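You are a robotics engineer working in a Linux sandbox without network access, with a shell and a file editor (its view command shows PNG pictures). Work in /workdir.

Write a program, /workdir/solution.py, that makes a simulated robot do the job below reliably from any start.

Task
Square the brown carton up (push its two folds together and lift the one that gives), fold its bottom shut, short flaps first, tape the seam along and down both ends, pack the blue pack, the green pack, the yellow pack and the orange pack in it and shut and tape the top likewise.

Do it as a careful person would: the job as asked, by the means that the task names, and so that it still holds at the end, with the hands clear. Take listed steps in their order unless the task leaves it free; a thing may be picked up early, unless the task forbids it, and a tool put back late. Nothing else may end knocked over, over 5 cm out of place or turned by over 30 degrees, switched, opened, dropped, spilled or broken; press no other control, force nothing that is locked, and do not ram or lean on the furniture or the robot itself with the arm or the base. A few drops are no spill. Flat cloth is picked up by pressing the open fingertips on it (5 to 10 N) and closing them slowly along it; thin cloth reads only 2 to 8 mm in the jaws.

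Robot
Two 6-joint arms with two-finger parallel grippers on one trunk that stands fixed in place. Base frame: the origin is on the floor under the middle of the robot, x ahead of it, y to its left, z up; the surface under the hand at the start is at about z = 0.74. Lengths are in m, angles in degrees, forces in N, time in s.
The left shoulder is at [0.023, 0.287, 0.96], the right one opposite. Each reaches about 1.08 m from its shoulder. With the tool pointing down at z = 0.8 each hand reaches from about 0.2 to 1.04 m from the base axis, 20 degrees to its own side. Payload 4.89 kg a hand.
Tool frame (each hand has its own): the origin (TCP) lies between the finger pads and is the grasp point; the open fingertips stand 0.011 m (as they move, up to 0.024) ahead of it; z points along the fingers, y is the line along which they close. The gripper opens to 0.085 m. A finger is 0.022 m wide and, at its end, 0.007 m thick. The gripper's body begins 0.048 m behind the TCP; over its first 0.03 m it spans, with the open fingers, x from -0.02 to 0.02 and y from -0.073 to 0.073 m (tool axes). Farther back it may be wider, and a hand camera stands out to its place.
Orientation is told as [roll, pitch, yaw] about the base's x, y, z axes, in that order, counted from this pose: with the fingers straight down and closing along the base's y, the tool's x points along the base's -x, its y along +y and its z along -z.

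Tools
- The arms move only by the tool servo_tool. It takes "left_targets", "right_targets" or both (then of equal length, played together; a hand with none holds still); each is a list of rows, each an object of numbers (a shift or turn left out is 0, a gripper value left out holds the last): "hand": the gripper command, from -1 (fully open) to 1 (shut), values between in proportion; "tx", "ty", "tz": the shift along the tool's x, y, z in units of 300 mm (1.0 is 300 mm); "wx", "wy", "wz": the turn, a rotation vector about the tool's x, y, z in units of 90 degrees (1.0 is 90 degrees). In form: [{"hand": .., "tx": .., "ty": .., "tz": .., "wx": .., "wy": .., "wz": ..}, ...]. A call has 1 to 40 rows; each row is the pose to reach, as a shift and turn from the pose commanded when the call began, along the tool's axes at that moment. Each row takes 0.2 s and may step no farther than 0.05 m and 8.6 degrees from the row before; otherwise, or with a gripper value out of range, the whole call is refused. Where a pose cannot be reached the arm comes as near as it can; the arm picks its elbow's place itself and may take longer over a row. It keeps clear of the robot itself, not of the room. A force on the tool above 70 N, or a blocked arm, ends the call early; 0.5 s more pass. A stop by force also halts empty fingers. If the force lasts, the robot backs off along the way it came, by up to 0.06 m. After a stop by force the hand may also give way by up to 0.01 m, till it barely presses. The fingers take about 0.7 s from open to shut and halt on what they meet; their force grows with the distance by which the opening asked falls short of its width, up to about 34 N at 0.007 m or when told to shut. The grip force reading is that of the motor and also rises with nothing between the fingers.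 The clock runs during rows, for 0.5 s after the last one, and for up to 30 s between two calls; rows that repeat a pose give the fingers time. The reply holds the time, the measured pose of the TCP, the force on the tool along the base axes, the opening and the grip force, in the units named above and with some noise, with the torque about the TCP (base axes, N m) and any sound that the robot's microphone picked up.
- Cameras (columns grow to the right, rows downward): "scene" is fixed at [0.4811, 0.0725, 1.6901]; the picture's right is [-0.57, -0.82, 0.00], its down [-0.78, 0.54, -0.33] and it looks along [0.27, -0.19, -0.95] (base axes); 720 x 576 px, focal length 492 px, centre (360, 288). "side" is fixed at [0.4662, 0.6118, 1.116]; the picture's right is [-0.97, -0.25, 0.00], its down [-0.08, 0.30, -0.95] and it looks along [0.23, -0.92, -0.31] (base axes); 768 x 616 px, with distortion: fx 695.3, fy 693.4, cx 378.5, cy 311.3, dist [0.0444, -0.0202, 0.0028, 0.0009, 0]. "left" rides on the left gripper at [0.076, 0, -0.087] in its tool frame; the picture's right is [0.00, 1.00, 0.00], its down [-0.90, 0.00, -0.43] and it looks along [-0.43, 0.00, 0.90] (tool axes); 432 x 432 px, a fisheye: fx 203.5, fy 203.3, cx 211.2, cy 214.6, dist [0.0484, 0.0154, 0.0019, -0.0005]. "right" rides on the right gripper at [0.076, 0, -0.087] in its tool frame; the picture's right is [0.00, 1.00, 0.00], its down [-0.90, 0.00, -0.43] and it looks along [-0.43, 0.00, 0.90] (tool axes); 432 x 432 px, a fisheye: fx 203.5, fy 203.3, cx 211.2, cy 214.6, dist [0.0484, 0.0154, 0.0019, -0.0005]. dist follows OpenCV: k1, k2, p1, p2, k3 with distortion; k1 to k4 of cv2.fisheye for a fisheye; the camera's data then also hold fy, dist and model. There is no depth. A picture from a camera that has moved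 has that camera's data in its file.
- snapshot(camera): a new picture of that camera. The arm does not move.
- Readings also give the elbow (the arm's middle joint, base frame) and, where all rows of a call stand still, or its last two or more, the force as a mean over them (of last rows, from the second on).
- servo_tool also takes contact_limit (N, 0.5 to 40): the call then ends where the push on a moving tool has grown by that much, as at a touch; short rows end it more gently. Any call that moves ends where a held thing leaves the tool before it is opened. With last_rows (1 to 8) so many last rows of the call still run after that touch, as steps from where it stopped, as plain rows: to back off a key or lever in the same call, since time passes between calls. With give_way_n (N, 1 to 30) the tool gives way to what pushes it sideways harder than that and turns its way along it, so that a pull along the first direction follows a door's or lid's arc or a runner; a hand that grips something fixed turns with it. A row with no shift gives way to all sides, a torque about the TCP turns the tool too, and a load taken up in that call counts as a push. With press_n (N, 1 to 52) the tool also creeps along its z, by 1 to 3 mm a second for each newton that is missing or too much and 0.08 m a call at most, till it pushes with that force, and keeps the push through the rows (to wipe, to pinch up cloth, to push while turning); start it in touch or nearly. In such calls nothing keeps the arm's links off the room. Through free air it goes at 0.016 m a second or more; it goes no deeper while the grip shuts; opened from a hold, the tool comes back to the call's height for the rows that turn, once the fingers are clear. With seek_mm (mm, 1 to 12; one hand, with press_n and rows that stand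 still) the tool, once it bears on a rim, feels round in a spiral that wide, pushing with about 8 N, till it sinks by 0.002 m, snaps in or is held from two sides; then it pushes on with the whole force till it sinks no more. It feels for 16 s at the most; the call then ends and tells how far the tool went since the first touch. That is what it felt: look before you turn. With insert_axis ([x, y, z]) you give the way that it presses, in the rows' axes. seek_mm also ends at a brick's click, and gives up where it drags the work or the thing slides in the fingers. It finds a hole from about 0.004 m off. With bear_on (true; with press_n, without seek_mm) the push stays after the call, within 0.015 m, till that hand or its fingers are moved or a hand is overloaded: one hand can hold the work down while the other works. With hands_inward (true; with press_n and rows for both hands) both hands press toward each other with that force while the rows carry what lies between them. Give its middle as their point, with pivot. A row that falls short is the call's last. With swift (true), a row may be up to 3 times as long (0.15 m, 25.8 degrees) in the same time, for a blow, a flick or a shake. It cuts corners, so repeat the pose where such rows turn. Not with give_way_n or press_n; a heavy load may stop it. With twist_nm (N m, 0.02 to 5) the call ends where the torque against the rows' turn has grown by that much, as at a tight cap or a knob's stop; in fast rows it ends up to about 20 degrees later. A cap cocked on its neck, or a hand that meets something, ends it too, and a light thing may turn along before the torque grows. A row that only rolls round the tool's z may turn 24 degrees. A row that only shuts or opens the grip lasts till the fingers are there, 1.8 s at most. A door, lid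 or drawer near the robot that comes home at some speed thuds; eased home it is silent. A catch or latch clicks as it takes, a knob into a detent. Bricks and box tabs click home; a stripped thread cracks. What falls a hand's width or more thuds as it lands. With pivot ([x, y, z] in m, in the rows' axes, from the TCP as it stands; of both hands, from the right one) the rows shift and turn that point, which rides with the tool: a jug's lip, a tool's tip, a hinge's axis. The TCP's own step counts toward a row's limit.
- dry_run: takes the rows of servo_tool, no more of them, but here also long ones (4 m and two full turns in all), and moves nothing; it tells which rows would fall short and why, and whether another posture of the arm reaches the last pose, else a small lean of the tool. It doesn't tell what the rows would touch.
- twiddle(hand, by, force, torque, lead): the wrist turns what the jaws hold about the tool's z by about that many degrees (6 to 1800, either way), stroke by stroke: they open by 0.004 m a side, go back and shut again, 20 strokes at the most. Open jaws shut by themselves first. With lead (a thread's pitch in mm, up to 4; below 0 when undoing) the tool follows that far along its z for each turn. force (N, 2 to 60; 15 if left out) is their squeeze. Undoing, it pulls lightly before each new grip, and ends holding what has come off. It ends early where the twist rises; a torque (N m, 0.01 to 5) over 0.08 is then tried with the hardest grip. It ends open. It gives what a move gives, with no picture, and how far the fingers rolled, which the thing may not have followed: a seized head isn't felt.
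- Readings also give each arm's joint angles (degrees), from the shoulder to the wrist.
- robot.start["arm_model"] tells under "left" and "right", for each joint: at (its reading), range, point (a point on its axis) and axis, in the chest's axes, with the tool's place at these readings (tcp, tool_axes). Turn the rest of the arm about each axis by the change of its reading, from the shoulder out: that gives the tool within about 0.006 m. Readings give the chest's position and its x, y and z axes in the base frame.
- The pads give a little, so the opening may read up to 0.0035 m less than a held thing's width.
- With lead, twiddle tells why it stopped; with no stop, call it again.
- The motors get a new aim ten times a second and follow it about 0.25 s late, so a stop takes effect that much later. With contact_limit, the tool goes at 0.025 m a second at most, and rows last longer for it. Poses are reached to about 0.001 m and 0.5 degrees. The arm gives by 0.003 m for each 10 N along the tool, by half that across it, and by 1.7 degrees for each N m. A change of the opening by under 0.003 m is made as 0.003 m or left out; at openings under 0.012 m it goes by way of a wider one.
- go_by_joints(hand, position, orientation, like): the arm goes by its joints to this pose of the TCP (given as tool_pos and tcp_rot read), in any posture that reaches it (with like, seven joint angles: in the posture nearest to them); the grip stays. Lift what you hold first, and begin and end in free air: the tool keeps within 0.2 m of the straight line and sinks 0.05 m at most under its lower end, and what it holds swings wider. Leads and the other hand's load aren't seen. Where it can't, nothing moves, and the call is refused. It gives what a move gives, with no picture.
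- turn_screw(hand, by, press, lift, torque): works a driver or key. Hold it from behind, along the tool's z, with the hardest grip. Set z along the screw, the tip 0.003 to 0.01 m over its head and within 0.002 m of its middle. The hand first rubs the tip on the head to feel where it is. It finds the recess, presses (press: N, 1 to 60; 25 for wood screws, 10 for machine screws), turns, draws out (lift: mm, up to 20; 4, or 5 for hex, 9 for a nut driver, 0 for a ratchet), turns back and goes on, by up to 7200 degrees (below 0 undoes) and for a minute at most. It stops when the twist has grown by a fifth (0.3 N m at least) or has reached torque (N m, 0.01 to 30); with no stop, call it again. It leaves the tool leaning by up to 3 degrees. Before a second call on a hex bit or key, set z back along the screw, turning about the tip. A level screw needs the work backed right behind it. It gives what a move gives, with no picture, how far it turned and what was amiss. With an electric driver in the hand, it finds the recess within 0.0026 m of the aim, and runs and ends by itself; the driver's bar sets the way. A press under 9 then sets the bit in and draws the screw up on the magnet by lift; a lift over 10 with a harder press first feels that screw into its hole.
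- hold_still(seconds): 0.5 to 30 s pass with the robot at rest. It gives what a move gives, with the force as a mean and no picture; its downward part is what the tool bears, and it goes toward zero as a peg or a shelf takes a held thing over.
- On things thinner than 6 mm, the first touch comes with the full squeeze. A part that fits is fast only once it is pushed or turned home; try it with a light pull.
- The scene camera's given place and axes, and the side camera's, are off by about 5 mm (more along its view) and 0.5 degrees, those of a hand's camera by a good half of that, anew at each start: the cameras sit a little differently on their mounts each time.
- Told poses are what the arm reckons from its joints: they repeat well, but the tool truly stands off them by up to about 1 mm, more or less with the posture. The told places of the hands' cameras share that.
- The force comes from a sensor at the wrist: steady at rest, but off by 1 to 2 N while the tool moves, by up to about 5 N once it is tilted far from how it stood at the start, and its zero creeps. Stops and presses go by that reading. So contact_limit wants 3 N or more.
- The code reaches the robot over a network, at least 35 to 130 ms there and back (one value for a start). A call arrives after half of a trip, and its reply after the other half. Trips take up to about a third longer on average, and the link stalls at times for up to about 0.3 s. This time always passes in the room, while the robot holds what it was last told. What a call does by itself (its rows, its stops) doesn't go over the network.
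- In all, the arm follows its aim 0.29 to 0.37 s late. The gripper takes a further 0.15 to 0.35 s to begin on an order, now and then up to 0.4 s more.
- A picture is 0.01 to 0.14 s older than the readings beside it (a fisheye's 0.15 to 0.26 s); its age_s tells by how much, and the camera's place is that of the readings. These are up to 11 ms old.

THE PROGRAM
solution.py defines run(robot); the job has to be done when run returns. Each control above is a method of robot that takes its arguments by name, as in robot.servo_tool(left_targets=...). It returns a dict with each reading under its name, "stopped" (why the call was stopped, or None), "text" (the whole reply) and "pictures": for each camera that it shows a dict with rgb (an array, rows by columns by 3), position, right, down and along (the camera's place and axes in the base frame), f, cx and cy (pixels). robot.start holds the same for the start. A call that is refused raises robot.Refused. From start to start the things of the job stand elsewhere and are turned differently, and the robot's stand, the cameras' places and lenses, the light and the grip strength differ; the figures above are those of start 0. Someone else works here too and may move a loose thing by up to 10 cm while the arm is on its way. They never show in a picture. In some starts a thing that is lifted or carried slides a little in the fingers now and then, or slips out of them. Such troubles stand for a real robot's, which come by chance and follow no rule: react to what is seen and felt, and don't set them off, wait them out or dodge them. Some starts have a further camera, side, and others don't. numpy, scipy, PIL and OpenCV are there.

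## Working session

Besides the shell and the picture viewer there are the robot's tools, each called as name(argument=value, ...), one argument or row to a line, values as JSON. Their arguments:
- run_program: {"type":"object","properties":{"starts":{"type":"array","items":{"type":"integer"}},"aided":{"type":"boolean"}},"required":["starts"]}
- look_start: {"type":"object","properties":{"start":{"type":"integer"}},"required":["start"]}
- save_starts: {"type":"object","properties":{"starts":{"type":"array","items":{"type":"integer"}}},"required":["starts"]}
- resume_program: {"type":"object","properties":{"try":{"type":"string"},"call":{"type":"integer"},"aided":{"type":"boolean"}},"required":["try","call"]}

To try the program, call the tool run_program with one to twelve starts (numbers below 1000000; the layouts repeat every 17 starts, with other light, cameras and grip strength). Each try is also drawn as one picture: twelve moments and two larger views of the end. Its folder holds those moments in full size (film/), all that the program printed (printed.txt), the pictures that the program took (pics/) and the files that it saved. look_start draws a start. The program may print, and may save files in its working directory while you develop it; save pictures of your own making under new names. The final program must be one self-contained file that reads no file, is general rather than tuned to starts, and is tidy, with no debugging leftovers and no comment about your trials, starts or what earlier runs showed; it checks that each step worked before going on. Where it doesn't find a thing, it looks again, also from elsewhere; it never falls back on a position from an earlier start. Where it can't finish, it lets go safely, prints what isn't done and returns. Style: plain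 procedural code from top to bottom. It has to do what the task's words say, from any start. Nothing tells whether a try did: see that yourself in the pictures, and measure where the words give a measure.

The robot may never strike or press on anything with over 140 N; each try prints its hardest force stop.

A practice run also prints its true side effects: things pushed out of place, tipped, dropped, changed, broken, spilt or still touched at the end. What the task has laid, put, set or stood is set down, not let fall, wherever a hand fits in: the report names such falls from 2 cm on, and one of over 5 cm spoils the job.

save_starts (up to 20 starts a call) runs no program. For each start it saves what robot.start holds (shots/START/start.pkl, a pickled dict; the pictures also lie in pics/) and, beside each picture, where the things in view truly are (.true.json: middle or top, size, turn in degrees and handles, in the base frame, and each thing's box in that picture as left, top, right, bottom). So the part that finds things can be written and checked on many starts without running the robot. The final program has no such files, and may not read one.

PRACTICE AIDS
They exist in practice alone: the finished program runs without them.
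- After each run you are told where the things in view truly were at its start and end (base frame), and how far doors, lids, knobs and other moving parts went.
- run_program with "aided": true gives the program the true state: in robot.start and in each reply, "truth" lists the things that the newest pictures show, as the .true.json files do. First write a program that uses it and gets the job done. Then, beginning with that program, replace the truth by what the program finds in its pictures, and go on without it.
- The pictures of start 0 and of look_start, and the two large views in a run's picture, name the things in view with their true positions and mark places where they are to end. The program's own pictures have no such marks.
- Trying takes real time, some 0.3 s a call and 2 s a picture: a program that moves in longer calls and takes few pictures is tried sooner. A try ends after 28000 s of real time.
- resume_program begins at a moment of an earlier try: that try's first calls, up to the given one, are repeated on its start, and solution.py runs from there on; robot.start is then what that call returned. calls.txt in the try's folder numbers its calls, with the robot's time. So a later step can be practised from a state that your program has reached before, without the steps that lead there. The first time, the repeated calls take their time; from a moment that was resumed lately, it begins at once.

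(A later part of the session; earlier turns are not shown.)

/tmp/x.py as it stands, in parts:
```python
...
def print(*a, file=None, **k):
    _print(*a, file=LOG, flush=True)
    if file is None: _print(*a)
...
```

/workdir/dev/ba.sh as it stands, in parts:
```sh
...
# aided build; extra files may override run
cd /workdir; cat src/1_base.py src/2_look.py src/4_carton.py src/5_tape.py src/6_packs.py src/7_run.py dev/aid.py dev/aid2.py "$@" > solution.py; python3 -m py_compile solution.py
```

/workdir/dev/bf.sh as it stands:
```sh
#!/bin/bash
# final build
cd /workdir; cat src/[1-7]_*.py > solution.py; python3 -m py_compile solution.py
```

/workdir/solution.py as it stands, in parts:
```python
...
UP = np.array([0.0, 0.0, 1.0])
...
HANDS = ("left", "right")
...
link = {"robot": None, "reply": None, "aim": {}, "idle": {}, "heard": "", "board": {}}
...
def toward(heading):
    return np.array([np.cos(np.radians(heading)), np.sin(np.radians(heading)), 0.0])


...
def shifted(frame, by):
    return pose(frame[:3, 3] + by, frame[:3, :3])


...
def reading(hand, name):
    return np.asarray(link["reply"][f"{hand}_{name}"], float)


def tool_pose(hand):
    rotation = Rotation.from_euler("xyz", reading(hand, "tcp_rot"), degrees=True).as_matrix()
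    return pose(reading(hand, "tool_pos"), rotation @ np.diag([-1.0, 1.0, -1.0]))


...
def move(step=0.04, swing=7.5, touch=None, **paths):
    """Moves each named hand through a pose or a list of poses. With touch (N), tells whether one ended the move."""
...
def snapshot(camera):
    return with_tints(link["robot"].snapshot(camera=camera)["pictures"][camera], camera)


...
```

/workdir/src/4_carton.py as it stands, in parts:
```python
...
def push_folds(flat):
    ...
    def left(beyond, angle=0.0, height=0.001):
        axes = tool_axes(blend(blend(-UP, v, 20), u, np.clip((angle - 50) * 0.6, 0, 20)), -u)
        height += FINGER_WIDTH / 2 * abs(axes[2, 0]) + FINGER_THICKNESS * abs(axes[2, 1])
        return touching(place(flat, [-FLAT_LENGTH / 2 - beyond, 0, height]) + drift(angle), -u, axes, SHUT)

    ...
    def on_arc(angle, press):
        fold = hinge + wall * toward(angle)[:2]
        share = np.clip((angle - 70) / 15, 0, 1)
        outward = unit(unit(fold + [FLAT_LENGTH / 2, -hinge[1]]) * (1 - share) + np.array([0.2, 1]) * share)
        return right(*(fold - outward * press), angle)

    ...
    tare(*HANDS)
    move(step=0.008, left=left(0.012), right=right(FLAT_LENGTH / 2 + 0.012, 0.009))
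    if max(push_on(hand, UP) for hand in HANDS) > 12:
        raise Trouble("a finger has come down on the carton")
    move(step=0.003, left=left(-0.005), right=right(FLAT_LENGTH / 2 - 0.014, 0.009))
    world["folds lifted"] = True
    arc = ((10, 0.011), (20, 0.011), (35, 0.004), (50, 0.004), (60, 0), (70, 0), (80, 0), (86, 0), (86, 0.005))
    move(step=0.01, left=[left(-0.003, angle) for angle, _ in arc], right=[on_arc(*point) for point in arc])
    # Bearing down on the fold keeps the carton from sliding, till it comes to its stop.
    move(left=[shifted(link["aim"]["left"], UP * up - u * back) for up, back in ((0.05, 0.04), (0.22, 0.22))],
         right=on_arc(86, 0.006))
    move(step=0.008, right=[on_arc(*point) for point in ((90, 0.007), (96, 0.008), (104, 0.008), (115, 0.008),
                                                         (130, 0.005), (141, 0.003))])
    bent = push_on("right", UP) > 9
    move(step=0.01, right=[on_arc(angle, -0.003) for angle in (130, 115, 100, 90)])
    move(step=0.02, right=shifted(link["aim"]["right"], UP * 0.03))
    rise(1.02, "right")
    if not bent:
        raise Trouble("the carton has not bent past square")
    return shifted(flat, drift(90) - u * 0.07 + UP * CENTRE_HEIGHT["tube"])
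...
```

```bash
cd /workdir && cat runs/068_start27/printed.txt | cut -c1-420; ls runs/068_start27/pics/*.png
```

```text
start L [ 0.7551 -0.2574  0.7677] [ 0.6  7.7 -2.8] R [ 0.7697 -0.4954  0.9095] [-0.7 -3.1 12.3] {'': ([0.768, -0.383, 0.747], -87.0, None, None), 'right': ([0.773, -0.492, 0.819], None, 91.0, [0.773, -0.488, 0.743]), 'back ': ([0.768, -0.387, 0.9], None, 89.0, [0.773, -0.492, 0.893])}
start L [ 0.7551 -0.2574  0.7677] [ 0.6  7.7 -2.8] R [ 0.7697 -0.4954  0.9095] [-0.7 -3.1 12.3] {'': ([0.768, -0.383, 0.747], -87.0, None, None), 'right': ([0.773, -0.492, 0.819], None, 91.1, [0.773, -0.488, 0.743]), 'back ': ([0.768, -0.387, 0.9], None, 88.9, [0.773, -0.492, 0.893])}
start L [ 0.7551 -0.2574  0.7677] [ 0.6  7.7 -2.8] R [ 0.7697 -0.4954  0.9095] [-0.7 -3.1 12.3] {'': ([0.768, -0.383, 0.747], -87.0, None, None), 'right': ([0.773, -0.492, 0.819], None, 91.1, [0.773, -0.488, 0.743]), 'back ': ([0.768, -0.387, 0.9], None, 88.9, [0.773, -0.492, 0.893])}
start L [ 0.7551 -0.2574  0.7677] [ 0.6  7.7 -2.8] R [ 0.7697 -0.4954  0.9095] [-0.7 -3.1 12.3] {'': ([0.768, -0.383, 0.747], -87.0, None, None), 'right': ([0.773, -0.492, 0.819], None, 91.1, [0.773, -0.488, 0.743]), 'back ': ([0.768, -0.387, 0.9], None, 88.9, [0.773, -0.492, 0.893])}
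0 L [ 0.7544 -0.2574  0.77  ] [ 2.2  1.8 -3.6] R [ 0.7699 -0.495   0.9092] [ 0.2 -2.1 11.9] {'': ([0.768, -0.383, 0.748], -87.0, None, None), 'right': ([0.773, -0.491, 0.819], None, 92.0, [0.773, -0.488, 0.743]), 'back ': ([0.768, -0.386, 0.901], None, 88.0, [0.773, -0.491, 0.893])}
1 L [ 0.7539 -0.2562  0.7731] [ 1.4  1.6 -3.4] R [ 0.7699 -0.4946  0.9081] [-0.2 -1.7  9.8] {'': ([0.768, -0.383, 0.746], -87.0, None, None), 'right': ([0.773, -0.49, 0.819], None, 92.0, [0.773, -0.488, 0.743]), 'back ': ([0.767, -0.385, 0.9], None, 88.0, [0.773, -0.489, 0.893])}
2 L [ 0.7541 -0.2547  0.7766] [ 1.3  0.3 -2.2] R [ 0.7697 -0.4945  0.9071] [ 0.4 -0.9  7.9] {'': ([0.768, -0.383, 0.742], -87.0, None, None), 'right': ([0.773, -0.49, 0.819], None, 89.8, [0.773, -0.488, 0.743]), 'back ': ([0.767, -0.383, 0.895], None, 90.2, [0.773, -0.488, 0.893])}
3 L [ 0.7539 -0.2524  0.7785] [ 1.2 -1.  -2. ] R [ 0.7693 -0.4939  0.9053] [-0.4  0.2  4.9] {'': ([0.768, -0.383, 0.742], -87.0, None, None), 'right': ([0.773, -0.489, 0.819], None, 90.5, [0.773, -0.488, 0.743]), 'back ': ([0.767, -0.381, 0.895], None, 89.5, [0.773, -0.486, 0.893])}
4 L [ 0.7541 -0.2445  0.7886] [ 1.4 -1.4 -2.5] R [ 0.7693 -0.4939  0.9049] [-0.7  0.1  4.5] {'': ([0.768, -0.383, 0.742], -87.0, None, None), 'right': ([0.773, -0.488, 0.819], None, 90.6, [0.773, -0.488, 0.743]), 'back ': ([0.767, -0.381, 0.895], None, 89.4, [0.773, -0.486, 0.893])}
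5 L [ 0.7536 -0.2362  0.7988] [ 1.  -0.8 -2. ] R [ 0.7693 -0.4939  0.9048] [-0.5  0.2  3.7] {'': ([0.768, -0.383, 0.742], -87.0, None, None), 'right': ([0.773, -0.488, 0.819], None, 90.7, [0.773, -0.488, 0.743]), 'back ': ([0.767, -0.381, 0.895], None, 89.3, [0.773, -0.486, 0.893])}
6 L [ 0.7536 -0.2278  0.8083] [ 1.3 -0.7 -1.7] R [ 0.7695 -0.4939  0.9046] [-0.5  0.2  3.8] {'': ([0.768, -0.383, 0.742], -87.0, None, None), 'right': ([0.773, -0.488, 0.819], None, 90.7, [0.773, -0.488, 0.743]), 'back ': ([0.767, -0.381, 0.895], None, 89.3, [0.773, -0.485, 0.893])}
runs/068_start27/pics/059_right.png
runs/068_start27/pics/060_scene.png
runs/068_start27/pics/061_left.png
runs/068_start27/pics/062_side.png
runs/068_start27/pics/064_right.png
runs/068_start27/pics/066_right.png
runs/068_start27/pics/068_right.png
runs/068_start27/pics/070_right.png
runs/068_start27/pics/073_right.png
runs/068_start27/pics/075_right.png
runs/068_start27/pics/077_right.png
```

```bash
cd /workdir && cat > dev/x8.py <<'E'

def state(tag, cam="right"):
    r = link["robot"].snapshot(camera=cam); o = {}
    for t in r["truth"]:
        if t["name"] in ("brown carton", "brown carton right wall"): o[t["name"][13:18]] = (t["centre"], t.get("now"))
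    print(tag, "L", reading("left", "wrist_force"), "R", tool_pose("right")[:3, 3], reading("right", "wrist_force"), o)

def run(robot):
    link.update(robot=robot, reply=robot.start)
    u = toward(-87.9)
    for h in HANDS: link["aim"][h] = tool_pose(h)
    move(step=0.002, left=shifted(link["aim"]["left"], -u * 0.009), right=shifted(link["aim"]["right"], -UP * 0.001)); state("slow")
    move(left=[shifted(link["aim"]["left"], UP * up - u * back) for up, back in ((0.05, 0.04), (0.22, 0.22))]); state("gone")
E
cat src/[1-7]_*.py dev/x8.py > solution.py
```

```text
(no output)
```

resume_program(
  try="067_start27",
  call=43,
  aided=true,
)

```text
start 27: the program ran to its end; ended at 100 s after 4 calls; force stops 0; side effects: pk carton right is still touched; picture: runs/069_start27/film.png
truly, at the start (base frame, m): brown carton middle [0.827, -0.314, 0.742], turned -66.0 degrees; blue pack middle [0.8, -0.103, 0.757], turned -9.0 degrees; brown carton inside top [0.788, -0.331, 0.818], turned -66.0 degrees; green pack middle [0.933, -0.106, 0.755], turned -156.0 degrees; yellow pack middle [0.885, 0.009, 0.753], turned 160.0 degrees; orange pack middle [0.776, -0.011, 0.754], turned 52.0 degrees; brown carton front bottom flap middle [0.748, -0.349, 0.742], turned to 0.0 degrees (shut 90.0, open 0.0); brown carton left bottom flap middle [0.739, -0.32, 0.748], turned to 0.0 degrees (shut 90.0, open 0.0); brown carton back bottom flap middle [0.808, -0.486, 0.751], turned to 0.0 degrees (shut 90.0, open 0.0); brown carton right bottom flap middle [0.824, -0.512, 0.744], turned to -0.0 degrees (shut 90.0, open 0.0); brown carton left wall middle [0.814, -0.286, 0.748], turned to 2.0 degrees (shut 90.0, open 0.0); brown carton back wall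 middle [0.887, -0.451, 0.751], turned to 178.0 degrees (shut 90.0, open 0.0)
truly, at the end (base frame, m): brown carton middle [0.767, -0.382, 0.742], turned -87.0 degrees; blue pack middle [0.8, -0.103, 0.757], turned -9.0 degrees; brown carton inside top [0.725, -0.385, 0.818], turned -87.0 degrees; green pack middle [0.933, -0.106, 0.755], turned -156.0 degrees; yellow pack middle [0.885, 0.009, 0.753], turned 160.0 degrees; orange pack middle [0.776, -0.011, 0.754], turned 52.0 degrees; brown carton right wall middle [0.773, -0.487, 0.819], turned to 91.2 degrees (shut 90.0, open 0.0); brown carton back wall middle [0.767, -0.379, 0.895], turned to 88.8 degrees (shut 90.0, open 0.0); brown carton right bottom flap middle [0.691, -0.492, 0.818], turned to -0.0 degrees (shut 90.0, open 0.0); brown carton right top flap middle [0.855, -0.483, 0.819], turned to -0.0 degrees (shut 90.0, open 0.0); brown carton back bottom flap middle [0.681, -0.384, 0.895], turned to 0.0 degrees (shut 90.0, open 0.0); brown carton back top flap middle [0.854, -0.375, 0.895], turned to 0.0 degrees (shut 90.0, open 0.0); brown carton front bottom flap middle [0.681, -0.387, 0.742], turned to 0.2 degrees (shut 90.0, open 0.0); brown carton front top flap middle [0.854, -0.378, 0.742], turned to 0.1 degrees (shut 90.0, open 0.0); brown carton left wall middle [0.762, -0.274, 0.819], turned to 91.2 degrees (shut 90.0, open 0.0); brown carton left bottom flap middle [0.68, -0.278, 0.819], turned to 0.1 degrees (shut 90.0, open 0.0)
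truly, parts that move: brown carton front bottom flap turns from 90 (shut) to 0 (open) degrees: 0 at the start, 0 to 0.2 on the way, 0.2 at the end; brown carton left bottom flap turns from 90 (shut) to 0 (open) degrees: 0 at the start, 0 to 0.1 on the way, 0.1 at the end; brown carton back bottom flap turns from 90 (shut) to 0 (open) degrees: 0 at the start, 0 to 0 on the way, 0 at the end; brown carton right bottom flap turns from 90 (shut) to 0 (open) degrees: -0 at the start, -0 to -0 on the way, -0 at the end; brown carton left wall turns from 90 (shut) to 0 (open) degrees: 2 at the start, 2 to 91.2 on the way, 91.2 at the end; brown carton back wall turns from 90 (shut) to 0 (open) degrees: 178 at the start, 88.8 to 178 on the way, 88.8 at the end; brown carton right wall turns from 90 (shut) to 0 (open) degrees: 91 at the start, 90.7 to 91.2 on the way, 91.2 at the end; brown carton left top flap turns from 90 (shut) to 0 (open) degrees: 0 at the start, 0 to 0 on the way, 0 at the end
slow L [ 1.7 -0.8 -2.1] R [ 0.7695 -0.4942  0.9047] [-0.6  0.1  5.4] {'': ([0.768, -0.382, 0.742], None), 'right': ([0.773, -0.488, 0.819], 90.7)}
gone L [ 1.2 -1.1 -2.4] R [ 0.7695 -0.4939  0.9035] [-1.6  0.8  3.3] {'': ([0.767, -0.382, 0.742], None), 'right': ([0.773, -0.487, 0.819], 91.2)}
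```

```bash
cd /workdir && python3 - <<'E'
s=open('dev/x8.py').read()
s=s[:s.index("    move(step=0.002")]+'''    state("at")
'''
open('dev/x9.py','w').write(s)
E
cat src/[1-7]_*.py dev/x9.py > solution.py
```

```text
(no output)
```

resume_program(
  try="067_start27",
  call=44,
  aided=true,
)

```text
start 27: the program ran to its end; ended at 98 s after 1 calls; force stops 0; side effects: none; picture: runs/070_start27/film.png
truly, at the start (base frame, m): brown carton middle [0.827, -0.314, 0.742], turned -66.0 degrees; blue pack middle [0.8, -0.103, 0.757], turned -9.0 degrees; brown carton inside top [0.788, -0.331, 0.818], turned -66.0 degrees; green pack middle [0.933, -0.106, 0.755], turned -156.0 degrees; yellow pack middle [0.885, 0.009, 0.753], turned 160.0 degrees; orange pack middle [0.776, -0.011, 0.754], turned 52.0 degrees; brown carton front bottom flap middle [0.748, -0.349, 0.742], turned to 0.0 degrees (shut 90.0, open 0.0); brown carton left bottom flap middle [0.739, -0.32, 0.748], turned to 0.0 degrees (shut 90.0, open 0.0); brown carton back bottom flap middle [0.808, -0.486, 0.751], turned to 0.0 degrees (shut 90.0, open 0.0); brown carton right bottom flap middle [0.824, -0.512, 0.744], turned to -0.0 degrees (shut 90.0, open 0.0); brown carton left wall middle [0.814, -0.286, 0.748], turned to 2.0 degrees (shut 90.0, open 0.0); brown carton back wall middle [0.887, -0.451, 0.751], turned to 178.0 degrees (shut 90.0, open 0.0)
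truly, at the end (base frame, m): brown carton middle [0.766, -0.322, 0.742], turned -88.0 degrees; blue pack middle [0.8, -0.103, 0.757], turned -9.0 degrees; brown carton inside top [0.724, -0.324, 0.818], turned -88.0 degrees; green pack middle [0.933, -0.106, 0.755], turned -156.0 degrees; yellow pack middle [0.885, 0.009, 0.753], turned 160.0 degrees; orange pack middle [0.776, -0.011, 0.754], turned 52.0 degrees; brown carton back wall middle [0.771, -0.446, 0.83], turned to 145.6 degrees (shut 90.0, open 0.0); brown carton right wall middle [0.773, -0.49, 0.785], turned to 34.4 degrees (shut 90.0, open 0.0); brown carton back bottom flap middle [0.684, -0.449, 0.83], turned to 0.0 degrees (shut 90.0, open 0.0); brown carton back top flap middle [0.857, -0.442, 0.83], turned to 0.0 degrees (shut 90.0, open 0.0); brown carton right bottom flap middle [0.69, -0.493, 0.784], turned to -0.0 degrees (shut 90.0, open 0.0); brown carton right top flap middle [0.855, -0.487, 0.784], turned to -0.0 degrees (shut 90.0, open 0.0); brown carton left wall middle [0.764, -0.278, 0.788], turned to 34.4 degrees (shut 90.0, open 0.0); brown carton front bottom flap middle [0.68, -0.326, 0.742], turned to 0.2 degrees (shut 90.0, open 0.0); brown carton front top flap middle [0.852, -0.319, 0.742], turned to 0.1 degrees (shut 90.0, open 0.0); brown carton left bottom flap middle [0.682, -0.281, 0.788], turned to 0.1 degrees (shut 90.0, open 0.0)
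truly, parts that move: brown carton front bottom flap turns from 90 (shut) to 0 (open) degrees: 0 at the start, 0 to 0.2 on the way, 0.2 at the end; brown carton left bottom flap turns from 90 (shut) to 0 (open) degrees: 0 at the start, 0 to 0.1 on the way, 0.1 at the end; brown carton back bottom flap turns from 90 (shut) to 0 (open) degrees: 0 at the start, 0 to 0 on the way, 0 at the end; brown carton right bottom flap turns from 90 (shut) to 0 (open) degrees: -0 at the start, -0 to -0 on the way, -0 at the end; brown carton left wall turns from 90 (shut) to 0 (open) degrees: 2 at the start, 2 to 91 on the way, 34.4 at the end; brown carton back wall turns from 90 (shut) to 0 (open) degrees: 178 at the start, 89 to 178 on the way, 145.6 at the end; brown carton right wall turns from 90 (shut) to 0 (open) degrees: 91 at the start, 34.4 to 91 on the way, 34.4 at the end; brown carton left top flap turns from 90 (shut) to 0 (open) degrees: 0 at the start, 0 to 0 on the way, 0 at the end
at L [ 0.9  0.  -1.9] R [ 0.7694 -0.4933  0.9026] [0.1 1.  1.4] {'': ([0.766, -0.322, 0.742], None), 'right': ([0.773, -0.49, 0.785], 34.4)}
```

```bash
cd /workdir && python3 - <<'E'
p='src/4_carton.py'
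s=open(p).read()
old=s[s.index("    # Bearing down on the fold keeps"):s.index("    move(step=0.008, right=[on_arc(*point) for point in ((90")]
new='''    # Bearing down on the fold keeps the carton from sliding, while the left hand eases off and up to the stop.
    move(step=0.002, left=left(0.006, 86), right=on_arc(86, 0.006))
    move(left=[shifted(link["aim"]["left"], UP * up - u * back) for up, back in ((0.05, 0.04), (0.22, 0.22))])
'''
open(p,'w').write(s.replace(old,new))
E
bash dev/bf.sh && awk 'length>120' solution.py && cp solution.py dev/final_071.py
```

```text
(no output)
```

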